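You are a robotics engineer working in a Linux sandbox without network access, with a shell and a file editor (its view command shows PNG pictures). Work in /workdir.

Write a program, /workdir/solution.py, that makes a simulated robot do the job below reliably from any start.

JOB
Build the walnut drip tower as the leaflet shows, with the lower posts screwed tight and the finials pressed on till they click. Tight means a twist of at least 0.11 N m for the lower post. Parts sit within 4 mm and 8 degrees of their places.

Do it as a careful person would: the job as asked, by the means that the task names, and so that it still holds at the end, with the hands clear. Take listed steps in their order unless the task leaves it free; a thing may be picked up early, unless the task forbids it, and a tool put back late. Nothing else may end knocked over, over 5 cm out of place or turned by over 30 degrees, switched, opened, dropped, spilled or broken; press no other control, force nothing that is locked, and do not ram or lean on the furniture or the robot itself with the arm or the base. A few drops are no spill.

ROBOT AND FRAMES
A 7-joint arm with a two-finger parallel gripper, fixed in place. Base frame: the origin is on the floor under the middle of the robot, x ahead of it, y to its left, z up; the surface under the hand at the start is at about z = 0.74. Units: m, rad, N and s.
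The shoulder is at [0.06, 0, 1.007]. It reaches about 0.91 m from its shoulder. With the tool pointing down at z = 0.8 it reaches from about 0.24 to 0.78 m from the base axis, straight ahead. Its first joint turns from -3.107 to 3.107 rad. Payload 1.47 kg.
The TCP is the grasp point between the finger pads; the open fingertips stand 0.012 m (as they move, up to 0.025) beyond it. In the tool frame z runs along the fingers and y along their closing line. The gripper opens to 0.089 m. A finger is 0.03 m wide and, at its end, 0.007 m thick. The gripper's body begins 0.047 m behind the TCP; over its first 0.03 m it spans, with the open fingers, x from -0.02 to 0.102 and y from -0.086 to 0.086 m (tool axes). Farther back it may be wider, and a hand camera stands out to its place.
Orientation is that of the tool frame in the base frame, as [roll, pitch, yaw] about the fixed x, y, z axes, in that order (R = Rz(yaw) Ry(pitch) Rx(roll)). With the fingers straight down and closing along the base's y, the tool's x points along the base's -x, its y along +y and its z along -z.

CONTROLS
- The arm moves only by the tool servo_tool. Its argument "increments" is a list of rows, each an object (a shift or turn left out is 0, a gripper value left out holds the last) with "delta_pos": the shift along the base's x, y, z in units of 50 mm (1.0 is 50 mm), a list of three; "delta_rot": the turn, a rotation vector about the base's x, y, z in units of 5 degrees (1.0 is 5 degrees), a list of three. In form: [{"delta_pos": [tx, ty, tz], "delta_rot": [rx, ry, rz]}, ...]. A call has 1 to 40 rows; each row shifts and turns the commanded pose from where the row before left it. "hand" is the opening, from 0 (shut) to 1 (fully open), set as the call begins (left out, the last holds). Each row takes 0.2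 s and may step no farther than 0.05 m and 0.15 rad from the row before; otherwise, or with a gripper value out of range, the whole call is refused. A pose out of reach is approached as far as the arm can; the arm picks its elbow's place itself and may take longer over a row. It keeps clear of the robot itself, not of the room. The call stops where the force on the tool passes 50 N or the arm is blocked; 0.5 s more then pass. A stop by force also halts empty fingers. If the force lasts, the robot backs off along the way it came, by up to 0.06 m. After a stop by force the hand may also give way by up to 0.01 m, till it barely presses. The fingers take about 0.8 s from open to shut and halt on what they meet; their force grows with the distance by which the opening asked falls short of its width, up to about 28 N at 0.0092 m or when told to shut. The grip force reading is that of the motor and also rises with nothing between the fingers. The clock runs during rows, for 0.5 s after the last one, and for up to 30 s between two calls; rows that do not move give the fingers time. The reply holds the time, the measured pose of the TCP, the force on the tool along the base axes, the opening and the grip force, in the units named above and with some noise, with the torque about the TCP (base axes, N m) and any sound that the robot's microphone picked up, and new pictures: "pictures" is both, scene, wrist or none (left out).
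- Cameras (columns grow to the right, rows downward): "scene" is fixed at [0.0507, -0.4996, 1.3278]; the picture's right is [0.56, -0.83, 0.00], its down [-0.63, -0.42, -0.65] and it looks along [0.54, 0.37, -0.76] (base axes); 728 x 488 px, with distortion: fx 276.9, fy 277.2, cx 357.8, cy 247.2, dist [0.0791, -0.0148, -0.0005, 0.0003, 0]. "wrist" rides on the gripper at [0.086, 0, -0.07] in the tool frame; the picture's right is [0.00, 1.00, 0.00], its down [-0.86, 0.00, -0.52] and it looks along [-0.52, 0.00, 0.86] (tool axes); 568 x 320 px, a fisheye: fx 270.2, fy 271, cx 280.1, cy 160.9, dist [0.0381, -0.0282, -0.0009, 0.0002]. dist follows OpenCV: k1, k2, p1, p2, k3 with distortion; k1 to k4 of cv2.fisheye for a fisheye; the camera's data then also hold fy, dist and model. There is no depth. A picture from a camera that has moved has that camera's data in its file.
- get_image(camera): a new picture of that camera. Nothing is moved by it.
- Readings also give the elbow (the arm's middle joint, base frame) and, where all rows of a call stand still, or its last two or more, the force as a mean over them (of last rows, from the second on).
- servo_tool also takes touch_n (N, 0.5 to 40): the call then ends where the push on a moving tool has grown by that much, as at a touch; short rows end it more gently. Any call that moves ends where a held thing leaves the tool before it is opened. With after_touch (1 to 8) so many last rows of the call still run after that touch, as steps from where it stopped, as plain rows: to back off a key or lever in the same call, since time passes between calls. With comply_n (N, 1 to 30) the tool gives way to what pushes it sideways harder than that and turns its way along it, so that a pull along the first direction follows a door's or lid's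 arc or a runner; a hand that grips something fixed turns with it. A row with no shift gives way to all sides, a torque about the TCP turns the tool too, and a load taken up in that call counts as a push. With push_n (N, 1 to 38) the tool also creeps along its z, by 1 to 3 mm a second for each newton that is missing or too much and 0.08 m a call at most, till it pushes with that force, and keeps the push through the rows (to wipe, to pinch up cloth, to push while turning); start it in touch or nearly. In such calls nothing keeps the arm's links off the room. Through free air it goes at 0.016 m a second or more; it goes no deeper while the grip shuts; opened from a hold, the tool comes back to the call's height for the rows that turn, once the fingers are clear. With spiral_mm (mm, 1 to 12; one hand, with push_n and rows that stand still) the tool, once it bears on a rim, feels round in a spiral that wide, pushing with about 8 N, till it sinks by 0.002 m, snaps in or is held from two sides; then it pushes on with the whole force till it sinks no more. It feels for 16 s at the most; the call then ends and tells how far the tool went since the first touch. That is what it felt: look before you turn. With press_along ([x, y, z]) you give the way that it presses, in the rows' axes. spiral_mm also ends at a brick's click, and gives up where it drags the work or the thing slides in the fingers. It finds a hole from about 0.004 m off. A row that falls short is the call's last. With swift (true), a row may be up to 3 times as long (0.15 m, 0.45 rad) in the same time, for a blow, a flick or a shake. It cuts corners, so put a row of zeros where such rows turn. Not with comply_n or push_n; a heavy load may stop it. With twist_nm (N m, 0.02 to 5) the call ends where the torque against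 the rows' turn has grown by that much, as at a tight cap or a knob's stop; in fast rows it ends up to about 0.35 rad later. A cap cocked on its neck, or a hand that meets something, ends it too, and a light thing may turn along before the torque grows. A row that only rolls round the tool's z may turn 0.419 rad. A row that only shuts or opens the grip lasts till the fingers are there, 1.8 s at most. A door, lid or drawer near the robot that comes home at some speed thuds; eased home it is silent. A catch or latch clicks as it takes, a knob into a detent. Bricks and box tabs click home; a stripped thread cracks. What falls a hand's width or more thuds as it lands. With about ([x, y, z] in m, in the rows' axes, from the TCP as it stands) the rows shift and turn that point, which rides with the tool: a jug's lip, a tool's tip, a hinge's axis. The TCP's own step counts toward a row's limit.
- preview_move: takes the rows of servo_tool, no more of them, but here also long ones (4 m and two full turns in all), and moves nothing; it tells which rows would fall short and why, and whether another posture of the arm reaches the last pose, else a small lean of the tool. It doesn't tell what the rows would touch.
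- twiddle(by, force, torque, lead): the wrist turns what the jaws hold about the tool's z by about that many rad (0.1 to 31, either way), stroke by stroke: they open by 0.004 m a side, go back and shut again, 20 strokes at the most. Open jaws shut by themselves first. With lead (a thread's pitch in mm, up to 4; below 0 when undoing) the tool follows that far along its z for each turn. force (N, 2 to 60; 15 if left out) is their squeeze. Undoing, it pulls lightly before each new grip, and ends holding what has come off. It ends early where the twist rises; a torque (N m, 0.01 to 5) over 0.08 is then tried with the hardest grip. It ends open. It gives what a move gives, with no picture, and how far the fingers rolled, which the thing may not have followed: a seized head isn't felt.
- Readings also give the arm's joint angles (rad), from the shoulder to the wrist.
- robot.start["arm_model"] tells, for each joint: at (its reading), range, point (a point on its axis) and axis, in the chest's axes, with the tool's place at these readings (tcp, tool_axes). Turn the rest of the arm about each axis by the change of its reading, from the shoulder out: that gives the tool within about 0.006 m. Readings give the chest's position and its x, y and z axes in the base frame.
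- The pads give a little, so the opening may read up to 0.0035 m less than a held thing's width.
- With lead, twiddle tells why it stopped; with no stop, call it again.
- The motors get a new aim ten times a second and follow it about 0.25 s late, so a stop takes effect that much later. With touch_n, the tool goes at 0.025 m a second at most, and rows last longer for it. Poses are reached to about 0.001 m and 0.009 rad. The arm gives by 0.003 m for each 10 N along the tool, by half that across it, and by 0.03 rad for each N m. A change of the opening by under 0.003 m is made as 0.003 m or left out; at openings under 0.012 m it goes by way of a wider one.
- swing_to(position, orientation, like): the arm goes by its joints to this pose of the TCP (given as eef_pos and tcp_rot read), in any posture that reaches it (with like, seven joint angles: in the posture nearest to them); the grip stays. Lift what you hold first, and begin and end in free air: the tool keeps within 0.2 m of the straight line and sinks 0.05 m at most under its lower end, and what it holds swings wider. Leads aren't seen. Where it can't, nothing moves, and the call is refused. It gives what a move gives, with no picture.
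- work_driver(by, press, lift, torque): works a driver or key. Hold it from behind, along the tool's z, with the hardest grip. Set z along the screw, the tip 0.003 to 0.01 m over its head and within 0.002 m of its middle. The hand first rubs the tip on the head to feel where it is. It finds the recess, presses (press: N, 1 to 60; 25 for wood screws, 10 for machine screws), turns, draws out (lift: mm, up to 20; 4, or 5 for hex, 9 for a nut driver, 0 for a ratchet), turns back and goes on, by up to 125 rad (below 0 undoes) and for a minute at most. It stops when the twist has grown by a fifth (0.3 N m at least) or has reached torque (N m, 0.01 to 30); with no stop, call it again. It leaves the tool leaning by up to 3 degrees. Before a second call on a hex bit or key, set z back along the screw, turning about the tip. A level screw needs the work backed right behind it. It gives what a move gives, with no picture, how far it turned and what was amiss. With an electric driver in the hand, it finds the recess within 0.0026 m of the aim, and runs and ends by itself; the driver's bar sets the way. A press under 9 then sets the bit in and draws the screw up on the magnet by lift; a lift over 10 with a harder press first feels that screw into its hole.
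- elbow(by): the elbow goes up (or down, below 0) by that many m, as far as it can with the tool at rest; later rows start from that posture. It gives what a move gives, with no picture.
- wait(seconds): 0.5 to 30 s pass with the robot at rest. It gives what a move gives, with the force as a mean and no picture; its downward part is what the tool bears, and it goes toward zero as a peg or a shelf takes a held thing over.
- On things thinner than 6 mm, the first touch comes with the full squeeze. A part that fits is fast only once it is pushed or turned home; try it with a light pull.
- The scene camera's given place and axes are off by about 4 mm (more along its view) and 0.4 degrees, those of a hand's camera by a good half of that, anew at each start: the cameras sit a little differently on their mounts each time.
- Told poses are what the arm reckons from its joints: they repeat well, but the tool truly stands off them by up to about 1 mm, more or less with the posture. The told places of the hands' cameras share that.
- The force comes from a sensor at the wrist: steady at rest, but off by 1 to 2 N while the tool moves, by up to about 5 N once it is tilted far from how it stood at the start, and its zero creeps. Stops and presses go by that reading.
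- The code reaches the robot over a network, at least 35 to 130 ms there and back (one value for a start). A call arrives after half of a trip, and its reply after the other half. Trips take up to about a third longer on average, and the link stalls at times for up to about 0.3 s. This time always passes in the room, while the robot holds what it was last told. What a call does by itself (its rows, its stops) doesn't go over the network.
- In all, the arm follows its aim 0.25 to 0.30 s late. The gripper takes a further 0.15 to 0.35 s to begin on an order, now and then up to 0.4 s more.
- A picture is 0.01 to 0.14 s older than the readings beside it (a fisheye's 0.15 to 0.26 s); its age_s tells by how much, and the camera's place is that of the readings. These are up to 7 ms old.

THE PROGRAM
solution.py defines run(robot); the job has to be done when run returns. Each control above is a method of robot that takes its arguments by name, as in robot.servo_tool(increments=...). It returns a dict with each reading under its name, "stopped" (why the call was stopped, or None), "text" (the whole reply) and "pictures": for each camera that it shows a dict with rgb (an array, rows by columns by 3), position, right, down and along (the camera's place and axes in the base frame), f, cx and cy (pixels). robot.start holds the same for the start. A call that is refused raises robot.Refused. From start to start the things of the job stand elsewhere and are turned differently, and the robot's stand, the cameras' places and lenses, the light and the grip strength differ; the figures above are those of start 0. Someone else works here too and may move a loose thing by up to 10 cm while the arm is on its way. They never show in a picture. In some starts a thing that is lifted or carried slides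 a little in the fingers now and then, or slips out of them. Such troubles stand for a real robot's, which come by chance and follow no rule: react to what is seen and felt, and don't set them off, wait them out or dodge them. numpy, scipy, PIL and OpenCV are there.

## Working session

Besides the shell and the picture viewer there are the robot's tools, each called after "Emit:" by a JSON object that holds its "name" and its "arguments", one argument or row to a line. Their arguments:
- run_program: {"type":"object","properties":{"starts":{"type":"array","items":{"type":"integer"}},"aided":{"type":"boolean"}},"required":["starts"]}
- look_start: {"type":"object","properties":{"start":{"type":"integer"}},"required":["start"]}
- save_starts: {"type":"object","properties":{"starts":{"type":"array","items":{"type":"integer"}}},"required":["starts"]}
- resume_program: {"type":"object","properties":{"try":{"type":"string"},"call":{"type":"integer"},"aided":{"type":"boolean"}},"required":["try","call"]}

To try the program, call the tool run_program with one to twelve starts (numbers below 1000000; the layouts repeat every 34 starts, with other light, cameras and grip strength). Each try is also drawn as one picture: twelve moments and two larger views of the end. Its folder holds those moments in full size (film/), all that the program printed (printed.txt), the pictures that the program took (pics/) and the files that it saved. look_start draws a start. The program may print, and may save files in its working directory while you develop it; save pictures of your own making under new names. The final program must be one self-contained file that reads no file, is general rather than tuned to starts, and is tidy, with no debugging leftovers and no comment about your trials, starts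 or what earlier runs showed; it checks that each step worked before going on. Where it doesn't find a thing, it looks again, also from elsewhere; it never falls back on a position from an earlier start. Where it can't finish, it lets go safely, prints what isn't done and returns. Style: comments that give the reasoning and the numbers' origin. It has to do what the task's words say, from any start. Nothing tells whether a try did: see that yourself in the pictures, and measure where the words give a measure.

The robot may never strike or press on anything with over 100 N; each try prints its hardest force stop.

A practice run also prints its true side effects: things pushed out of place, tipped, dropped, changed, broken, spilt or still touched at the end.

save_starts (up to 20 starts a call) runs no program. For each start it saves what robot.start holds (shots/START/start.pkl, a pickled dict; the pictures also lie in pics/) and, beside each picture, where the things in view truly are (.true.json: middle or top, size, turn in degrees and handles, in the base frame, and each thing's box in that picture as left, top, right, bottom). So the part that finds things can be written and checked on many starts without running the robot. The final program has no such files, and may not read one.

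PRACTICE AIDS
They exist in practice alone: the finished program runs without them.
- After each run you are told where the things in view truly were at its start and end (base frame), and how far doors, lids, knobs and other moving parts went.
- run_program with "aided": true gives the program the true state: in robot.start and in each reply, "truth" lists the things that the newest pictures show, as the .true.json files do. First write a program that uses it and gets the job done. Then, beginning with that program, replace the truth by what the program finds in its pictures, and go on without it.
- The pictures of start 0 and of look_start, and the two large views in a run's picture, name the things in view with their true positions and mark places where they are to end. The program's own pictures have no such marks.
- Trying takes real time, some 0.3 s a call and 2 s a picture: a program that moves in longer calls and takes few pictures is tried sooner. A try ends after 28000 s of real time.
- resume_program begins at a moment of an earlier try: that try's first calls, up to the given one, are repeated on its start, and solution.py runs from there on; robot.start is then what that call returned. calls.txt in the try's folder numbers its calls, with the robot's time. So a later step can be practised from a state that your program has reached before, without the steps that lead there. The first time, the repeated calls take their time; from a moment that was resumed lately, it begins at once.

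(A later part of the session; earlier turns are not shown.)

Emit:
{"name": "run_program", "arguments": {
  "starts": [0,1,3,6,11,13,14,16,18,19,20,21],
  "aided": true
}}

```text
start 0: the program ran to its end; ended at 38 s after 15 calls; force stops 0; side effects: none; picture: runs/008_start0/film.png
truly, at the start (base frame, m): walnut tower base middle [0.454, -0.121, 0.754], turned -158.0 degrees; upper post middle [0.556, 0.085, 0.82], turned -90.0 degrees; tower shelf middle [0.544, -0.425, 0.758], turned -90.0 degrees; white seat ring middle [0.384, -0.355, 0.754], turned -90.0 degrees; upper post middle [0.556, 0.03, 0.82], turned -90.0 degrees; tower shelf middle [0.462, -0.425, 0.758], turned -90.0 degrees; white seat ring middle [0.384, -0.43, 0.754], turned -90.0 degrees; drip carafe middle [0.466, 0.205, 0.796], turned -90.0 degrees; carafe cover middle [0.371, 0.22, 0.753], turned -90.0 degrees; brew glass middle [0.421, 0.038, 0.793], turned 109.0 degrees; stone filter middle [0.339, 0.101, 0.775], turned 156.0 degrees; shower dish middle [0.254, -0.095, 0.748], turned 44.0 degrees; drip valve middle [0.337, -0.6, 0.754], turned 111.0 degrees; water glass middle [0.28, 0.211, 0.794], turned 5.0 degrees; tower lid middle [0.308, -0.4, 0.76], turned -90.0 degrees; lower post middle [0.556, 0.24, 0.824], turned -90.0 degrees
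truly, at the end (base frame, m): walnut tower base middle [0.454, -0.121, 0.754], turned -158.0 degrees; upper post middle [0.556, 0.085, 0.82], turned -90.0 degrees; tower shelf middle [0.544, -0.425, 0.758], turned -90.0 degrees; white seat ring middle [0.384, -0.355, 0.754], turned -90.0 degrees; upper post middle [0.556, 0.03, 0.82], turned -90.0 degrees; tower shelf middle [0.462, -0.425, 0.758], turned -90.0 degrees; white seat ring middle [0.384, -0.43, 0.754], turned -90.0 degrees; drip carafe middle [0.466, 0.205, 0.796], turned -90.0 degrees; carafe cover middle [0.371, 0.22, 0.753], turned -90.0 degrees; brew glass middle [0.421, 0.038, 0.793], turned 109.0 degrees; stone filter middle [0.339, 0.101, 0.775], turned 156.0 degrees; shower dish middle [0.254, -0.095, 0.748], turned 44.0 degrees; drip valve middle [0.337, -0.6, 0.754], turned 111.0 degrees; water glass middle [0.28, 0.211, 0.794], turned 5.0 degrees; tower lid middle [0.308, -0.4, 0.76], turned -90.0 degrees; lower post middle [0.556, 0.24, 0.824], turned -90.0 degrees
[-0.087, -0.108, -0.208, 2.361, -0.028, 0.885, -1.974] [-0.297 -0.106  0.     2.361  0.001  0.885 -1.997] 48.03955268859863

start 1: the program crashed; ended at 2 s after 2 calls; force stops 0; side effects: none; picture: runs/008_start1/film.png
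truly, at the start (base frame, m): walnut tower base middle [0.442, 0.314, 0.754], turned -36.0 degrees; upper post middle [0.368, 0.559, 0.82], turned -45.0 degrees; tower shelf middle [0.721, 0.19, 0.758], turned -45.0 degrees; white seat ring middle [0.558, 0.127, 0.754], turned -45.0 degrees; upper post middle [0.407, 0.52, 0.82], turned -45.0 degrees; tower shelf middle [0.663, 0.132, 0.758], turned -45.0 degrees; white seat ring middle [0.611, 0.074, 0.754], turned -45.0 degrees; drip carafe middle [0.22, 0.581, 0.796], turned -45.0 degrees; carafe cover middle [0.247, 0.47, 0.753], turned -125.0 degrees; brew glass middle [0.352, 0.454, 0.793], turned 14.0 degrees; stone filter middle [0.074, 0.479, 0.775], turned 124.0 degrees; shower dish middle [0.298, 0.272, 0.748], turned -39.0 degrees; drip valve middle [0.674, -0.056, 0.77], turned -134.0 degrees; water glass middle [0.137, 0.434, 0.794], turned -45.0 degrees; tower lid middle [0.536, 0.041, 0.76], turned -45.0 degrees; lower post middle [0.259, 0.669, 0.824], turned -45.0 degrees
truly, at the end (base frame, m): walnut tower base middle [0.442, 0.314, 0.754], turned -36.0 degrees; upper post middle [0.368, 0.559, 0.82], turned -45.0 degrees; tower shelf middle [0.721, 0.19, 0.758], turned -45.0 degrees; white seat ring middle [0.558, 0.127, 0.754], turned -45.0 degrees; upper post middle [0.407, 0.52, 0.82], turned -45.0 degrees; tower shelf middle [0.663, 0.132, 0.758], turned -45.0 degrees; white seat ring middle [0.611, 0.074, 0.754], turned -45.0 degrees; drip carafe middle [0.22, 0.581, 0.796], turned -45.0 degrees; carafe cover middle [0.247, 0.47, 0.753], turned -125.0 degrees; brew glass middle [0.352, 0.454, 0.793], turned 14.0 degrees; stone filter middle [0.074, 0.479, 0.775], turned 124.0 degrees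; shower dish middle [0.298, 0.272, 0.748], turned -39.0 degrees; drip valve middle [0.674, -0.056, 0.77], turned -134.0 degrees; water glass middle [0.137, 0.434, 0.794], turned -45.0 degrees; tower lid middle [0.536, 0.041, 0.76], turned -45.0 degrees; lower post middle [0.259, 0.669, 0.824], turned -45.0 degrees
Traceback (most recent call last):
  File "solution.py", line 492, in run
    arm.swing(stops[0].raised(.04))
    ~~~~~~~~~^^^^^^^^^^^^^^^^^^^^^^
  File "solution.py", line 477, in swing
    self.read(self.robot.swing_to(position=goal.p.tolist(), like=arm_posture(goal)[0].tolist(),
              ~~~~~~~~~~~~~~~~~~~^^^^^^^^^^^^^^^^^^^^^^^^^^^^^^^^^^^^^^^^^^^^^^^^^^^^^^^^^^^^^^
Refused: it found no way there; nothing moved

start 3: the program ran to its end; ended at 38 s after 15 calls; force stops 0; side effects: none; picture: runs/008_start3/film.png
truly, at the start (base frame, m): walnut tower base middle [0.524, 0.226, 0.754], turned -78.0 degrees; upper post middle [0.449, 0.462, 0.82], turned -57.0 degrees; tower shelf middle [0.791, 0.119, 0.758], turned -45.0 degrees; white seat ring middle [0.629, 0.056, 0.754], turned -45.0 degrees; upper post middle [0.479, 0.416, 0.82], turned -57.0 degrees; tower shelf middle [0.733, 0.062, 0.758], turned -45.0 degrees; white seat ring middle [0.673, -0.076, 0.754], turned -125.0 degrees; drip carafe middle [0.308, 0.514, 0.796], turned -57.0 degrees; carafe cover middle [0.22, 0.475, 0.753], turned -57.0 degrees; brew glass middle [0.379, 0.134, 0.787], turned -171.0 degrees; stone filter middle [0.287, 0.399, 0.775], turned -57.0 degrees; shower dish middle [0.285, 0.289, 0.754], turned 16.0 degrees; drip valve middle [0.776, -0.109, 0.77], turned 177.0 degrees; water glass middle [0.14, 0.352, 0.788], turned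 157.0 degrees; tower lid middle [0.595, -0.035, 0.76], turned 126.0 degrees; lower post middle [0.364, 0.592, 0.824], turned -57.0 degrees
truly, at the end (base frame, m): walnut tower base middle [0.524, 0.226, 0.754], turned -78.0 degrees; upper post middle [0.449, 0.462, 0.82], turned -57.0 degrees; tower shelf middle [0.791, 0.119, 0.758], turned -45.0 degrees; white seat ring middle [0.629, 0.056, 0.754], turned -45.0 degrees; upper post middle [0.479, 0.416, 0.82], turned -57.0 degrees; tower shelf middle [0.733, 0.062, 0.758], turned -45.0 degrees; white seat ring middle [0.673, -0.076, 0.754], turned -125.0 degrees; drip carafe middle [0.308, 0.514, 0.796], turned -57.0 degrees; carafe cover middle [0.22, 0.475, 0.753], turned -57.0 degrees; brew glass middle [0.379, 0.134, 0.787], turned -171.0 degrees; stone filter middle [0.287, 0.399, 0.775], turned -57.0 degrees; shower dish middle [0.285, 0.289, 0.754], turned 16.0 degrees; drip valve middle [0.776, -0.109, 0.77], turned 177.0 degrees; water glass middle [0.14, 0.352, 0.788], turned 157.0 degrees; tower lid middle [0.595, -0.035, 0.76], turned 126.0 degrees; lower post middle [0.364, 0.592, 0.824], turned -57.0 degrees
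[-0.199, 0.286, 0.702, 1.957, -0.222, 0.979, -1.847] [ 0.451  0.223  0.     1.96   0.     0.963 -2.005] 47.76657581329346

start 6: the program ran to its end; ended at 38 s after 15 calls; force stops 0; side effects: none; picture: runs/008_start6/film.png
truly, at the start (base frame, m): walnut tower base middle [0.53, 0.314, 0.754], turned 38.0 degrees; upper post middle [0.403, 0.525, 0.82], turned -44.0 degrees; tower shelf middle [0.756, 0.155, 0.758], turned -45.0 degrees; white seat ring middle [0.593, 0.091, 0.754], turned -45.0 degrees; upper post middle [0.442, 0.487, 0.82], turned -44.0 degrees; tower shelf middle [0.698, 0.097, 0.758], turned -45.0 degrees; white seat ring middle [0.646, 0.038, 0.754], turned -45.0 degrees; drip carafe middle [0.254, 0.544, 0.796], turned -44.0 degrees; carafe cover middle [0.177, 0.486, 0.753], turned -44.0 degrees; brew glass middle [0.369, 0.187, 0.787], turned -173.0 degrees; stone filter middle [0.306, 0.428, 0.775], turned 168.0 degrees; shower dish middle [0.23, 0.327, 0.754], turned 80.0 degrees; drip valve middle [0.783, -0.139, 0.764], turned -80.0 degrees; water glass middle [0.128, 0.416, 0.794], turned -172.0 degrees; tower lid middle [0.55, 0.017, 0.76], turned -75.0 degrees; lower post middle [0.291, 0.633, 0.824], turned -44.0 degrees
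truly, at the end (base frame, m): walnut tower base middle [0.53, 0.314, 0.754], turned 38.0 degrees; upper post middle [0.403, 0.525, 0.82], turned -44.0 degrees; tower shelf middle [0.756, 0.155, 0.758], turned -45.0 degrees; white seat ring middle [0.593, 0.091, 0.754], turned -45.0 degrees; upper post middle [0.442, 0.487, 0.82], turned -44.0 degrees; tower shelf middle [0.698, 0.097, 0.758], turned -45.0 degrees; white seat ring middle [0.646, 0.038, 0.754], turned -45.0 degrees; drip carafe middle [0.254, 0.544, 0.796], turned -44.0 degrees; carafe cover middle [0.177, 0.486, 0.753], turned -44.0 degrees; brew glass middle [0.369, 0.187, 0.787], turned -173.0 degrees; stone filter middle [0.306, 0.428, 0.775], turned 168.0 degrees; shower dish middle [0.23, 0.327, 0.754], turned 80.0 degrees; drip valve middle [0.783, -0.139, 0.764], turned -80.0 degrees; water glass middle [0.128, 0.416, 0.794], turned -172.0 degrees; tower lid middle [0.55, 0.017, 0.76], turned -75.0 degrees; lower post middle [0.291, 0.633, 0.824], turned -44.0 degrees
[-0.141, 0.543, 0.883, 1.724, -0.464, 1.098, -1.7] [ 0.588  0.377  0.     1.744  0.001  1.019 -2.003] 49.439701795578

start 11: the program ran to its end; ended at 39 s after 15 calls; force stops 0; side effects: none; picture: runs/008_start11/film.png
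truly, at the start (base frame, m): walnut tower base middle [0.501, 0.317, 0.754], turned 39.0 degrees; upper post middle [0.368, 0.559, 0.82], turned -45.0 degrees; tower shelf middle [0.736, 0.169, 0.758], turned -53.0 degrees; white seat ring middle [0.566, 0.129, 0.754], turned -53.0 degrees; upper post middle [0.407, 0.52, 0.82], turned -45.0 degrees; tower shelf middle [0.67, 0.12, 0.758], turned -53.0 degrees; white seat ring middle [0.611, 0.069, 0.754], turned -53.0 degrees; drip carafe middle [0.214, 0.596, 0.796], turned 110.0 degrees; carafe cover middle [0.142, 0.524, 0.753], turned -45.0 degrees; brew glass middle [0.34, 0.371, 0.787], turned -168.0 degrees; stone filter middle [0.278, 0.463, 0.775], turned 20.0 degrees; shower dish middle [0.308, 0.228, 0.748], turned 91.0 degrees; drip valve middle [0.728, -0.154, 0.764], turned -118.0 degrees; water glass middle [0.163, 0.374, 0.794], turned -4.0 degrees; tower lid middle [0.523, 0.046, 0.76], turned -93.0 degrees; lower post middle [0.259, 0.669, 0.824], turned -45.0 degrees
truly, at the end (base frame, m): walnut tower base middle [0.501, 0.317, 0.754], turned 39.0 degrees; upper post middle [0.368, 0.559, 0.82], turned -45.0 degrees; tower shelf middle [0.736, 0.169, 0.758], turned -53.0 degrees; white seat ring middle [0.566, 0.129, 0.754], turned -53.0 degrees; upper post middle [0.407, 0.52, 0.82], turned -45.0 degrees; tower shelf middle [0.67, 0.12, 0.758], turned -53.0 degrees; white seat ring middle [0.611, 0.069, 0.754], turned -53.0 degrees; drip carafe middle [0.214, 0.596, 0.796], turned 110.0 degrees; carafe cover middle [0.142, 0.524, 0.753], turned -45.0 degrees; brew glass middle [0.34, 0.371, 0.787], turned -168.0 degrees; stone filter middle [0.278, 0.463, 0.775], turned 20.0 degrees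; shower dish middle [0.308, 0.228, 0.748], turned 91.0 degrees; drip valve middle [0.728, -0.154, 0.764], turned -118.0 degrees; water glass middle [0.163, 0.374, 0.794], turned -4.0 degrees; tower lid middle [0.523, 0.046, 0.76], turned -93.0 degrees; lower post middle [0.259, 0.669, 0.824], turned -45.0 degrees
[-0.145, 0.45, 0.885, 1.831, -0.403, 1.051, -1.726] [ 0.624  0.306  0.     1.845 -0.005  0.993 -1.998] 49.381184816360474

start 13: the program ran to its end; ended at 40 s after 15 calls; force stops 0; side effects: none; picture: runs/008_start13/film.png
truly, at the start (base frame, m): walnut tower base middle [0.555, 0.36, 0.754], turned 75.0 degrees; upper post middle [0.431, 0.548, 0.82], turned -47.0 degrees; tower shelf middle [0.791, 0.19, 0.758], turned -45.0 degrees; white seat ring middle [0.629, 0.127, 0.754], turned -45.0 degrees; upper post middle [0.469, 0.508, 0.82], turned -47.0 degrees; tower shelf middle [0.733, 0.132, 0.758], turned -45.0 degrees; white seat ring middle [0.682, 0.074, 0.754], turned -45.0 degrees; drip carafe middle [0.284, 0.574, 0.796], turned -47.0 degrees; carafe cover middle [0.204, 0.52, 0.753], turned -47.0 degrees; brew glass middle [0.279, 0.319, 0.793], turned -162.0 degrees; stone filter middle [0.283, 0.458, 0.775], turned -47.0 degrees; shower dish middle [0.362, 0.226, 0.748], turned -54.0 degrees; drip valve middle [0.752, -0.142, 0.764], turned -4.0 degrees; water glass middle [0.121, 0.477, 0.794], turned 81.0 degrees; tower lid middle [0.607, 0.041, 0.76], turned -45.0 degrees; lower post middle [0.325, 0.661, 0.824], turned -47.0 degrees
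truly, at the end (base frame, m): walnut tower base middle [0.555, 0.36, 0.754], turned 75.0 degrees; upper post middle [0.431, 0.548, 0.82], turned -47.0 degrees; white seat ring middle [0.629, 0.127, 0.754], turned -45.0 degrees; upper post middle [0.469, 0.508, 0.82], turned -47.0 degrees; tower shelf middle [0.733, 0.132, 0.758], turned -45.0 degrees; white seat ring middle [0.682, 0.074, 0.754], turned -45.0 degrees; drip carafe middle [0.284, 0.574, 0.796], turned -47.0 degrees; carafe cover middle [0.204, 0.52, 0.753], turned -47.0 degrees; brew glass middle [0.279, 0.319, 0.793], turned -162.0 degrees; stone filter middle [0.283, 0.458, 0.775], turned -47.0 degrees; shower dish middle [0.362, 0.226, 0.748], turned -54.0 degrees; drip valve middle [0.752, -0.142, 0.764], turned -4.0 degrees; water glass middle [0.121, 0.477, 0.794], turned 81.0 degrees; tower lid middle [0.607, 0.041, 0.76], turned -45.0 degrees; lower post middle [0.325, 0.661, 0.824], turned -47.0 degrees; lower post middle [0.363, 0.621, 0.824], turned -47.0 degrees
[-0.003, 0.721, 0.883, 1.48, -0.578, 1.21, -1.669] [ 0.629  0.534  0.     1.507 -0.     1.097 -1.999] 51.5339298248291

start 14: the program ran to its end; ended at 38 s after 15 calls; force stops 0; side effects: none; picture: runs/008_start14/film.png
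truly, at the start (base frame, m): walnut tower base middle [0.509, 0.292, 0.754], turned -140.0 degrees; upper post middle [0.404, 0.524, 0.82], turned -45.0 degrees; tower shelf middle [0.756, 0.155, 0.758], turned -45.0 degrees; white seat ring middle [0.593, 0.091, 0.754], turned -45.0 degrees; upper post middle [0.443, 0.485, 0.82], turned -45.0 degrees; tower shelf middle [0.698, 0.097, 0.758], turned -45.0 degrees; white seat ring middle [0.626, -0.077, 0.755], turned -98.0 degrees; drip carafe middle [0.289, 0.538, 0.796], turned -124.0 degrees; carafe cover middle [0.177, 0.489, 0.753], turned -45.0 degrees; brew glass middle [0.269, 0.304, 0.793], turned 91.0 degrees; stone filter middle [0.237, 0.414, 0.775], turned -4.0 degrees; shower dish middle [0.386, 0.169, 0.748], turned 171.0 degrees; drip valve middle [0.74, -0.126, 0.754], turned 5.0 degrees; water glass middle [0.09, 0.396, 0.788], turned 42.0 degrees; tower lid middle [0.571, 0.006, 0.76], turned -45.0 degrees; lower post middle [0.294, 0.634, 0.824], turned -45.0 degrees
truly, at the end (base frame, m): walnut tower base middle [0.509, 0.292, 0.754], turned -140.0 degrees; upper post middle [0.404, 0.524, 0.82], turned -45.0 degrees; tower shelf middle [0.756, 0.155, 0.758], turned -45.0 degrees; white seat ring middle [0.593, 0.091, 0.754], turned -45.0 degrees; upper post middle [0.443, 0.485, 0.82], turned -45.0 degrees; tower shelf middle [0.698, 0.097, 0.758], turned -45.0 degrees; white seat ring middle [0.626, -0.077, 0.755], turned -98.0 degrees; drip carafe middle [0.289, 0.538, 0.796], turned -124.0 degrees; carafe cover middle [0.177, 0.489, 0.753], turned -45.0 degrees; brew glass middle [0.269, 0.304, 0.793], turned 91.0 degrees; stone filter middle [0.237, 0.414, 0.775], turned -4.0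 degrees; shower dish middle [0.386, 0.169, 0.748], turned 171.0 degrees; drip valve middle [0.74, -0.126, 0.754], turned 5.0 degrees; water glass middle [0.09, 0.396, 0.788], turned 42.0 degrees; tower lid middle [0.571, 0.006, 0.76], turned -45.0 degrees; lower post middle [0.294, 0.634, 0.824], turned -45.0 degrees
[-0.168, 0.408, 0.841, 1.862, -0.349, 1.028, -1.759] [ 0.577  0.287  0.     1.874  0.002  0.984 -2.001] 48.06079459190369

start 16: the program crashed; ended at 2 s after 2 calls; force stops 0; side effects: none; picture: runs/008_start16/film.png
truly, at the start (base frame, m): walnut tower base middle [0.493, -0.263, 0.754], turned 57.0 degrees; upper post middle [0.616, -0.012, 0.82], turned -90.0 degrees; tower shelf middle [0.594, -0.525, 0.758], turned -90.0 degrees; white seat ring middle [0.434, -0.455, 0.754], turned -90.0 degrees; upper post middle [0.616, -0.067, 0.82], turned -90.0 degrees; tower shelf middle [0.512, -0.525, 0.758], turned -90.0 degrees; white seat ring middle [0.434, -0.53, 0.754], turned -90.0 degrees; drip carafe middle [0.525, 0.108, 0.796], turned -90.0 degrees; carafe cover middle [0.43, 0.123, 0.753], turned -90.0 degrees; brew glass middle [0.338, -0.047, 0.793], turned 118.0 degrees; stone filter middle [0.446, 0.023, 0.775], turned -90.0 degrees; shower dish middle [0.312, -0.245, 0.748], turned 118.0 degrees; drip valve middle [0.397, -0.668, 0.77], turned -158.0 degrees; water glass middle [0.516, 0.012, 0.795], turned 174.0 degrees; tower lid middle [0.358, -0.5, 0.76], turned -90.0 degrees; lower post middle [0.615, 0.143, 0.824], turned -90.0 degrees
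truly, at the end (base frame, m): walnut tower base middle [0.493, -0.263, 0.754], turned 57.0 degrees; upper post middle [0.616, -0.012, 0.82], turned -90.0 degrees; tower shelf middle [0.594, -0.525, 0.758], turned -90.0 degrees; white seat ring middle [0.434, -0.455, 0.754], turned -90.0 degrees; upper post middle [0.616, -0.067, 0.82], turned -90.0 degrees; tower shelf middle [0.512, -0.525, 0.758], turned -90.0 degrees; white seat ring middle [0.434, -0.53, 0.754], turned -90.0 degrees; drip carafe middle [0.525, 0.108, 0.796], turned -90.0 degrees; carafe cover middle [0.43, 0.123, 0.753], turned -90.0 degrees; brew glass middle [0.338, -0.047, 0.793], turned 118.0 degrees; stone filter middle [0.446, 0.023, 0.775], turned -90.0 degrees; shower dish middle [0.312, -0.245, 0.748], turned 118.0 degrees; drip valve middle [0.397, -0.668, 0.77], turned -158.0 degrees; water glass middle [0.516, 0.012, 0.795], turned 174.0 degrees; tower lid middle [0.358, -0.5, 0.76], turned -90.0 degrees; lower post middle [0.615, 0.143, 0.824], turned -90.0 degrees
Traceback (most recent call last):
  File "solution.py", line 492, in run
    arm.swing(stops[0].raised(.04))
    ~~~~~~~~~^^^^^^^^^^^^^^^^^^^^^^
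  File "solution.py", line 477, in swing
    self.read(self.robot.swing_to(position=goal.p.tolist(), like=arm_posture(goal)[0].tolist(),
              ~~~~~~~~~~~~~~~~~~~^^^^^^^^^^^^^^^^^^^^^^^^^^^^^^^^^^^^^^^^^^^^^^^^^^^^^^^^^^^^^^
Refused: it found no way there; nothing moved

start 18: the program ran to its end; ended at 38 s after 15 calls; force stops 0; side effects: none; picture: runs/008_start18/film.png
truly, at the start (base frame, m): walnut tower base middle [0.52, 0.224, 0.754], turned -47.0 degrees; upper post middle [0.439, 0.489, 0.82], turned -45.0 degrees; tower shelf middle [0.791, 0.119, 0.758], turned -45.0 degrees; white seat ring middle [0.629, 0.056, 0.754], turned -45.0 degrees; upper post middle [0.478, 0.45, 0.82], turned -45.0 degrees; tower shelf middle [0.733, 0.062, 0.758], turned -45.0 degrees; white seat ring middle [0.682, 0.003, 0.754], turned -45.0 degrees; drip carafe middle [0.291, 0.51, 0.796], turned -45.0 degrees; carafe cover middle [0.213, 0.453, 0.753], turned -45.0 degrees; brew glass middle [0.404, 0.274, 0.776], turned -143.0 degrees; stone filter middle [0.294, 0.393, 0.775], turned -45.0 degrees; shower dish middle [0.359, 0.195, 0.748], turned -46.0 degrees; drip valve middle [0.7, -0.127, 0.77], turned -23.0 degrees; water glass middle [0.128, 0.359, 0.788], turned 133.0 degrees; tower lid middle [0.607, -0.03, 0.76], turned -45.0 degrees; lower post middle [0.33, 0.598, 0.824], turned -45.0 degrees
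truly, at the end (base frame, m): walnut tower base middle [0.52, 0.224, 0.754], turned -47.0 degrees; upper post middle [0.439, 0.489, 0.82], turned -45.0 degrees; tower shelf middle [0.791, 0.119, 0.758], turned -45.0 degrees; white seat ring middle [0.629, 0.056, 0.754], turned -45.0 degrees; upper post middle [0.478, 0.45, 0.82], turned -45.0 degrees; tower shelf middle [0.733, 0.062, 0.758], turned -45.0 degrees; white seat ring middle [0.682, 0.003, 0.754], turned -45.0 degrees; drip carafe middle [0.291, 0.51, 0.796], turned -45.0 degrees; carafe cover middle [0.213, 0.453, 0.753], turned -45.0 degrees; brew glass middle [0.404, 0.274, 0.776], turned -143.0 degrees; stone filter middle [0.294, 0.393, 0.775], turned -45.0 degrees; shower dish middle [0.359, 0.195, 0.748], turned -46.0 degrees; drip valve middle [0.7, -0.127, 0.77], turned -23.0 degrees; water glass middle [0.128, 0.359, 0.788], turned 133.0 degrees; tower lid middle [0.607, -0.03, 0.76], turned -45.0 degrees; lower post middle [0.33, 0.598, 0.824], turned -45.0 degrees
[-0.199, 0.262, 0.698, 1.988, -0.204, 0.956, -1.854] [ 0.454  0.204  0.     1.992  0.001  0.94  -2.   ] 46.94420647621155

start 19: the program ran to its end; ended at 38 s after 15 calls; force stops 0; side effects: none; picture: runs/008_start19/film.png
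truly, at the start (base frame, m): walnut tower base middle [0.546, -0.285, 0.754], turned -92.0 degrees; upper post middle [0.606, -0.015, 0.82], turned -90.0 degrees; tower shelf middle [0.594, -0.525, 0.758], turned -90.0 degrees; white seat ring middle [0.434, -0.455, 0.754], turned -90.0 degrees; upper post middle [0.606, -0.07, 0.82], turned -90.0 degrees; tower shelf middle [0.512, -0.525, 0.758], turned -90.0 degrees; white seat ring middle [0.347, -0.465, 0.754], turned 102.0 degrees; drip carafe middle [0.516, 0.105, 0.796], turned -90.0 degrees; carafe cover middle [0.421, 0.12, 0.753], turned -90.0 degrees; brew glass middle [0.452, -0.194, 0.768], turned 164.0 degrees; stone filter middle [0.436, 0.02, 0.775], turned -90.0 degrees; shower dish middle [0.379, -0.24, 0.748], turned 34.0 degrees; drip valve middle [0.416, -0.625, 0.77], turned -90.0 degrees; water glass middle [0.354, 0.06, 0.794], turned -90.0 degrees; tower lid middle [0.354, -0.548, 0.76], turned 167.0 degrees; lower post middle [0.606, 0.14, 0.824], turned -90.0 degrees
truly, at the end (base frame, m): walnut tower base middle [0.546, -0.285, 0.754], turned -92.0 degrees; tower shelf middle [0.594, -0.525, 0.758], turned -90.0 degrees; white seat ring middle [0.434, -0.455, 0.754], turned -90.0 degrees; upper post middle [0.606, -0.07, 0.82], turned -90.0 degrees; tower shelf middle [0.512, -0.525, 0.758], turned -90.0 degrees; white seat ring middle [0.347, -0.465, 0.754], turned 102.0 degrees; drip carafe middle [0.516, 0.105, 0.796], turned -90.0 degrees; carafe cover middle [0.421, 0.12, 0.753], turned -90.0 degrees; brew glass middle [0.452, -0.194, 0.768], turned 164.0 degrees; stone filter middle [0.436, 0.02, 0.775], turned -90.0 degrees; shower dish middle [0.379, -0.24, 0.748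], turned 34.0 degrees; drip valve middle [0.416, -0.625, 0.77], turned -90.0 degrees; water glass middle [0.354, 0.06, 0.794], turned -90.0 degrees; tower lid middle [0.354, -0.548, 0.76], turned 167.0 degrees; brass finial middle [0.698, -0.534, 0.751], turned -61.0 degrees; brass finial middle [0.496, -0.696, 0.751], turned -61.0 degrees
[-0.766, 0.384, 0.272, 1.752, -0.119, 1.023, -1.92] [-0.53   0.37   0.     1.755 -0.     1.017 -2.   ] 46.36432123184204

start 20: the program crashed; ended at 1 s after 2 calls; force stops 0; side effects: none; picture: runs/008_start20/film.png
truly, at the start (base frame, m): walnut tower base middle [0.554, -0.222, 0.754], turned 80.0 degrees; upper post middle [0.606, 0.035, 0.82], turned -90.0 degrees; tower shelf middle [0.594, -0.475, 0.758], turned -90.0 degrees; white seat ring middle [0.434, -0.405, 0.754], turned -90.0 degrees; upper post middle [0.606, -0.02, 0.82], turned -90.0 degrees; tower shelf middle [0.512, -0.475, 0.758], turned -90.0 degrees; white seat ring middle [0.434, -0.48, 0.754], turned -90.0 degrees; drip carafe middle [0.516, 0.155, 0.796], turned -90.0 degrees; carafe cover middle [0.421, 0.17, 0.753], turned -90.0 degrees; brew glass middle [0.563, -0.091, 0.775], turned -176.0 degrees; stone filter middle [0.436, 0.07, 0.775], turned -90.0 degrees; shower dish middle [0.401, -0.108, 0.748], turned -27.0 degrees; drip valve middle [0.454, -0.633, 0.763], turned 4.0 degrees; water glass middle [0.338, 0.072, 0.794], turned 12.0 degrees; tower lid middle [0.349, -0.49, 0.76], turned 117.0 degrees; lower post middle [0.606, 0.19, 0.824], turned -90.0 degrees
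truly, at the end (base frame, m): walnut tower base middle [0.554, -0.222, 0.754], turned 80.0 degrees; upper post middle [0.606, 0.035, 0.82], turned -90.0 degrees; tower shelf middle [0.594, -0.475, 0.758], turned -90.0 degrees; white seat ring middle [0.434, -0.405, 0.754], turned -90.0 degrees; upper post middle [0.606, -0.02, 0.82], turned -90.0 degrees; tower shelf middle [0.512, -0.475, 0.758], turned -90.0 degrees; white seat ring middle [0.434, -0.48, 0.754], turned -90.0 degrees; drip carafe middle [0.516, 0.155, 0.796], turned -90.0 degrees; carafe cover middle [0.421, 0.17, 0.753], turned -90.0 degrees; brew glass middle [0.563, -0.091, 0.775], turned -176.0 degrees; stone filter middle [0.436, 0.07, 0.775], turned -90.0 degrees; shower dish middle [0.401, -0.108, 0.748], turned -27.0 degrees; drip valve middle [0.454, -0.633, 0.763], turned 4.0 degrees; water glass middle [0.338, 0.072, 0.794], turned 12.0 degrees; tower lid middle [0.349, -0.49, 0.76], turned 117.0 degrees; lower post middle [0.606, 0.19, 0.824], turned -90.0 degrees
Traceback (most recent call last):
  File "solution.py", line 492, in run
    arm.swing(stops[0].raised(.04))
    ~~~~~~~~~^^^^^^^^^^^^^^^^^^^^^^
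  File "solution.py", line 477, in swing
    self.read(self.robot.swing_to(position=goal.p.tolist(), like=arm_posture(goal)[0].tolist(),
              ~~~~~~~~~~~~~~~~~~~^^^^^^^^^^^^^^^^^^^^^^^^^^^^^^^^^^^^^^^^^^^^^^^^^^^^^^^^^^^^^^
Refused: it found no way there; nothing moved

start 21: the program crashed; ended at 1 s after 2 calls; force stops 0; side effects: none; picture: runs/008_start21/film.png
truly, at the start (base frame, m): walnut tower base middle [0.472, 0.334, 0.754], turned -132.0 degrees; upper post middle [0.368, 0.559, 0.82], turned -45.0 degrees; tower shelf middle [0.721, 0.19, 0.758], turned -45.0 degrees; white seat ring middle [0.558, 0.127, 0.754], turned -45.0 degrees; upper post middle [0.407, 0.52, 0.82], turned -45.0 degrees; tower shelf middle [0.663, 0.132, 0.758], turned -45.0 degrees; white seat ring middle [0.62, 0.057, 0.754], turned -45.0 degrees; drip carafe middle [0.22, 0.581, 0.796], turned -45.0 degrees; carafe cover middle [0.142, 0.524, 0.753], turned -45.0 degrees; brew glass middle [0.398, 0.384, 0.774], turned -18.0 degrees; stone filter middle [0.223, 0.464, 0.775], turned -45.0 degrees; shower dish middle [0.241, 0.375, 0.754], turned -45.0 degrees; drip valve middle [0.742, -0.063, 0.764], turned -104.0 degrees; water glass middle [0.137, 0.434, 0.794], turned -45.0 degrees; tower lid middle [0.536, 0.041, 0.76], turned -45.0 degrees; lower post middle [0.259, 0.669, 0.824], turned -45.0 degrees
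truly, at the end (base frame, m): walnut tower base middle [0.472, 0.334, 0.754], turned -132.0 degrees; upper post middle [0.368, 0.559, 0.82], turned -45.0 degrees; tower shelf middle [0.721, 0.19, 0.758], turned -45.0 degrees; white seat ring middle [0.558, 0.127, 0.754], turned -45.0 degrees; upper post middle [0.407, 0.52, 0.82], turned -45.0 degrees; tower shelf middle [0.663, 0.132, 0.758], turned -45.0 degrees; white seat ring middle [0.62, 0.057, 0.754], turned -45.0 degrees; drip carafe middle [0.22, 0.581, 0.796], turned -45.0 degrees; carafe cover middle [0.142, 0.524, 0.753], turned -45.0 degrees; brew glass middle [0.398, 0.384, 0.774], turned -18.0 degrees; stone filter middle [0.223, 0.464, 0.775], turned -45.0 degrees; shower dish middle [0.241, 0.375, 0.754], turned -45.0 degrees; drip valve middle [0.742, -0.063, 0.764], turned -104.0 degrees; water glass middle [0.137, 0.434, 0.794], turned -45.0 degrees; tower lid middle [0.536, 0.041, 0.76], turned -45.0 degrees; lower post middle [0.259, 0.669, 0.824], turned -45.0 degrees
Traceback (most recent call last):
  File "solution.py", line 492, in run
    arm.swing(stops[0].raised(.04))
    ~~~~~~~~~^^^^^^^^^^^^^^^^^^^^^^
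  File "solution.py", line 477, in swing
    self.read(self.robot.swing_to(position=goal.p.tolist(), like=arm_posture(goal)[0].tolist(),
              ~~~~~~~~~~~~~~~~~~~^^^^^^^^^^^^^^^^^^^^^^^^^^^^^^^^^^^^^^^^^^^^^^^^^^^^^^^^^^^^^^
Refused: it found no way there; nothing moved
```

```bash
cd /workdir; for d in runs/*; do echo $d $(stat -c %y $d/solution.py | cut -c12-19) $(stat -c %y $d/log.pkl | cut -c12-19); done 2>/dev/null
```

```text
runs/002_start1
runs/004_start0 14:50:16 14:50:44
runs/005_start0 14:52:35 14:54:13
runs/006_start2 18:36:23 18:38:54
runs/007_start0 18:42:31 18:47:50
runs/008_start0 21:22:23 21:23:12
runs/008_start1 21:22:24
runs/008_start11 21:22:42 21:23:32
runs/008_start13 21:22:24 21:23:17
runs/008_start14 21:22:24 21:23:13
runs/008_start16 21:22:45
runs/008_start18 21:23:08 21:23:56
runs/008_start19 21:23:04 21:23:51
runs/008_start20 21:23:09
runs/008_start21 21:22:45
runs/008_start3 21:23:07 21:23:55
runs/008_start6 21:22:45 21:23:35
```

```bash
cd /workdir && ls && wc -l src/* && cat src/10_geom.py src/20_shapes.py
```

```text
dev_survey.py
fix006.pkl
geo.py
kin0.py
lib0.py
m1.py
m2.py
mont.py
pics
runs
shots
showlog.py
solution.py
src
start0
t_core.py
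tab.py
tab2.py
v
   83 src/10_geom.py
  165 src/20_shapes.py
  230 src/30_arm.py
  478 total
import numpy as np
import cv2
from scipy import ndimage
from scipy.spatial.transform import Rotation

MM = 0.001
DEG = np.pi / 180
UP = np.array([0.0, 0.0, 1.0])


# ---------------------------------------------------------------- geometry

def unit(v):
    v = np.asarray(v, float)
    return v / (np.linalg.norm(v, axis=-1, keepdims=True) + 1e-12)


def turn(vector):
    """The rotation matrix of a rotation vector."""
    return Rotation.from_rotvec(np.asarray(vector, float)).as_matrix()


def turn_between(old, new):
    """The rotation vector that carries one orientation into another."""
    return Rotation.from_matrix(new @ old.T).as_rotvec()


def heading(angle):
    return np.array([np.cos(angle), np.sin(angle), 0.0])


def bearing(v):
    return np.arctan2(v[1], v[0])


def wrap(angle):
    return (angle + np.pi) % (2 * np.pi) - np.pi


def angle_between(a, b):
    return np.arccos(np.clip(unit(a) @ unit(b), -1, 1))


class Pose:
    """A place and an orientation."""

    def __init__(self, p, R=None):
        self.p = np.array(p, float)
        self.R = np.eye(3) if R is None else np.array(R, float)

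    def __matmul__(self, other):
        return Pose(self.p + self.R @ other.p, self.R @ other.R)

    def inverse(self):
        return Pose(-self.R.T @ self.p, self.R.T)

    def apply(self, points):
        return np.asarray(points, float) @ self.R.T + self.p

    def local(self, points):
        return (np.asarray(points, float) - self.p) @ self.R

    def shifted(self, shift):
        return Pose(self.p + shift, self.R)

    def raised(self, height):
        return self.shifted(UP * height)

    def nudged(self, six):
        """Shifted and turned about its own origin, along the outer axes."""
        return Pose(self.p + six[:3], turn(six[3:]) @ self.R)

    @property
    def axis(self):
        return self.R[:, 2]

    @property
    def tilt(self):
        return angle_between(self.axis, UP)

    @property
    def yaw(self):
        return bearing(self.R[:, 0])


# ------------------------------------------------------------------ shapes
# Sizes are in mm, measured on the parts. A shape's origin is the middle of its
# foot when it stands as in the leaflet.

def circle(radius, height, x=0.0):
    """Points on a level circle, about 4 mm apart, and their tangents."""
    count = int(np.clip(2 * np.pi * radius / (4 * MM), 12, 44))
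    a = np.arange(count) * 2 * np.pi / count
    c, s = np.cos(a), np.sin(a)
    return np.c_[x + radius * c, radius * s, 0 * a + height], np.c_[-s, c, 0 * a]


def segment(start, end):
    """Points on a straight edge, about 4 mm apart, and their tangents."""
    start, end = np.array(start, float), np.array(end, float)
    count = int(np.clip(np.linalg.norm(end - start) / (4 * MM), 2, 30))
    share = (np.arange(count)[:, None] + 0.5) / count
    return start + share * (end - start), np.tile(unit(end - start), (count, 1))


def joined(edges):
    return tuple(np.vstack(column) for column in zip(*edges))


class Turned:
    """A part with an axis of revolution.

    outside and bore run upward as (radius, height); rims are the circles that
    show as edges in a picture.
    """
    round = True
    CELL = 0.5 * MM
    PAD = 20 * MM

    def __init__(self, name, outside, bore, rims, colour):
        self.name, self.colour = name, colour
        self.outside = np.array(outside) * MM
        self.rims = np.array(rims) * MM
        self.radius, self.height = self.outside.max(0)
        self.middle = UP * self.height / 2
        self.bound = np.hypot(self.radius, self.height / 2)
        self.edges = joined([circle(*rim) for rim in self.rims])
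        r = np.arange(0, self.radius + self.PAD, self.CELL)[:, None]
        z = np.arange(-self.PAD, self.height + self.PAD, self.CELL) + self.CELL / 2
        solid = r < np.interp(z, *self.outside.T[::-1], left=0, right=0)
        if bore:
            solid &= r >= np.interp(z, *np.array(bore).T[::-1] * MM, left=0, right=0)
        edt = ndimage.distance_transform_edt
        self.field = np.where(solid, 0.5 - edt(solid), edt(~solid) - 0.5) * self.CELL
        heights = np.union1d(self.outside[:, 1], np.arange(0, self.height, 12 * MM))
        rings = [(np.interp(h, *self.outside.T[::-1]), h) for h in heights]
        self.skin = joined([circle(*ring) for ring in rings + list(self.outside)])[0][::2]

    def distance(self, points):
        """Signed distance of points (own frame) from the material."""
        r, z = np.hypot(points[..., 0], points[..., 1]), points[..., 2] + self.PAD
        i = np.minimum(r / self.CELL + 0.5, self.field.shape[0] - 1).astype(int)
        j = np.clip(z / self.CELL, 0, self.field.shape[1] - 1).astype(int)
        beyond = np.hypot(np.maximum(r - self.radius, 0),
                          np.maximum(abs(points[..., 2] - self.height / 2) - self.height / 2, 0))
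        return np.where(beyond > self.PAD, beyond, self.field[i, j])

    def contour(self, eye):
        """The rims, and the lines where the flanks turn away from the eye."""
        edges = [self.edges]
        for (r0, z0), (r1, z1) in zip(self.outside, self.outside[1:]):
            if z1 - z0 < 4 * MM:
                continue
            cosine = (r0 + (r1 - r0) / (z1 - z0) * (eye[2] - z0)) / (np.hypot(*eye[:2]) + 1e-9)
            if abs(cosine) < 0.95:
                for side in (-1, 1):
                    out = heading(bearing(eye) + side * np.arccos(cosine))
                    edges.append(segment(out * r0 + UP * z0, out * r1 + UP * z1))
        return joined(edges)

    def depth_below(self, axis):
        """How far the part reaches below its origin when its axis points this way."""
        return max(self.outside @ [np.hypot(*axis[:2]), -axis[2]])


class Board:
    """A flat, oblong part; rims are circles on it as (radius, height, x)."""
    round = False

    def __init__(self, name, size, rims, colour, hole=0.0, inset=0.0):
        self.name, self.colour, self.hole = name, colour, hole * MM
        self.half = np.array(size) * MM / 2
        self.height = size[2] * MM
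        self.radius = np.hypot(*self.half[:2])
        self.middle = UP * self.height / 2
        self.bound = np.linalg.norm(self.half)
        self.rims = np.array(rims).reshape(-1, 3) * MM
        x, y, z = *(self.half[:2] - inset * MM), self.height - inset * MM
        corners = np.array([(x, y, z), (-x, y, z), (-x, -y, z), (x, -y, z)])
        sides = [segment(a, b) for a, b in zip(corners, np.roll(corners, 1, 0))]
        self.edges = joined(sides + [circle(*rim) for rim in self.rims])
        top = joined(sides)[0][::2]
        self.skin = np.vstack([top, top * [1, 1, 0]])

    def distance(self, points):
        q = abs(points - self.middle) - self.half
        box = np.linalg.norm(np.maximum(q, 0), axis=-1) + np.minimum(q.max(-1), 0)
        return np.maximum(box, self.hole - np.hypot(points[..., 0], points[..., 1]))

    def contour(self, eye):
        return self.edges

    def depth_below(self, axis):
        return 0.0


class Tray(Board):
    """A shallow tray: a floor with a low rim, whose crest is the edge to find."""
    FLOOR = 6 * MM
    RIM = 7 * MM

    def distance(self, points):
        inside = (self.half[:2] - self.RIM - abs(points[..., :2])).min(-1)
        return np.maximum(super().distance(points), np.minimum(inside, points[..., 2] - self.FLOOR))


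POST_X = 72 * MM        # studs and shelf holes lie this far from the middle

BASE = Board("base", (190, 120, 18), [(44.7, 20.5, 0), (42.1, 20.5, 0)], "wood", inset=0.4)
SHELF = Board("shelf", (184, 58, 10), [(22, 10, 0), (5.5, 10, 72), (5.5, 10, -72)], "wood", hole=22)
LOWER_POST = Turned("lower post", [(10, 0), (10, 122), (4.8, 122), (4.8, 157)], [],
                    [(10, 122), (4.4, 156.5)], "wood")
UPPER_POST = Turned("upper post", [(10, 0), (10, 128), (4.8, 128), (4.8, 148)], [],
                    [(10, 128), (4.4, 147.5)], "dark")
CARAFE = Turned("carafe", [(40.5, 0), (40.5, 50), (24, 78), (24, 100)],
                [(38.5, 4), (38.5, 50), (22, 78), (22, 100)], [(40, 1), (24, 100), (22, 100)], "glass")
COVER = Turned("carafe cover", [(20, 0), (20, 8), (27, 8), (27, 15)], [(7, 0), (7, 15)],
               [(27, 8), (27, 15), (7, 15)], "dark")
RING = Turned("seat ring", [(21.5, 0), (21.5, 9), (27, 9), (27, 16)], [(18, 0), (18, 16)],
              [(27, 9), (27, 16), (18, 16), (18, 0)], "white")
BREW_GLASS = Turned("brew glass", [(3, 0), (3, 8), (17, 10), (17, 19), (28, 26), (28, 94)],
                    [(15, 22), (26, 28), (26, 94)], [(28, 26), (28, 94), (26, 94)], "glass")
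FILTER = Turned("stone filter", [(24, 0), (24, 4), (2.5, 4), (2.5, 45), (6, 45), (6, 58)], [],
                [(24, 4), (20, 4), (6, 57)], "white")
DISH = Turned("shower dish", [(24.5, 0), (24.5, 5), (29.5, 5), (29.5, 16)],
              [(23, 2), (23, 7), (28, 8), (28, 16)], [(29.5, 5), (29.5, 16)], "copper")
FINIAL = Turned("finial", [(10.5, 0), (10.5, 11), (9.5, 17), (6.5, 22)], [],
                [(10.5, 0), (10.5, 11)], "brass")
VALVE = Turned("drip valve", [(2.7, 0), (2.7, 8), (5, 8), (5, 26), (17.5, 26), (17.5, 40), (24, 40), (24, 48)],
               [(15, 30), (15, 48)], [(17.5, 26), (24, 40), (24, 48), (15, 48)], "brass")
WATER_GLASS = Turned("water glass", [(13.5, 0), (13.5, 14), (30, 24), (30, 96)],
                     [(12, 16), (28, 26), (28, 96)], [(30, 24), (30, 96), (28, 96)], "glass")
LID = Turned("lid", [(27, 0), (27, 6), (30.5, 6), (30.5, 10), (9, 13), (9, 28)], [],
             [(30.5, 6), (30.5, 10), (8, 28)], "wood")


class Thing:
    """A shape at a place in the room."""

    def __init__(self, shape, pose):
        self.shape, self.pose = shape, pose

    @property
    def middle(self):
        return self.pose.apply(self.shape.middle)

    def distance(self, points):
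        return self.shape.distance(self.pose.local(points))
```

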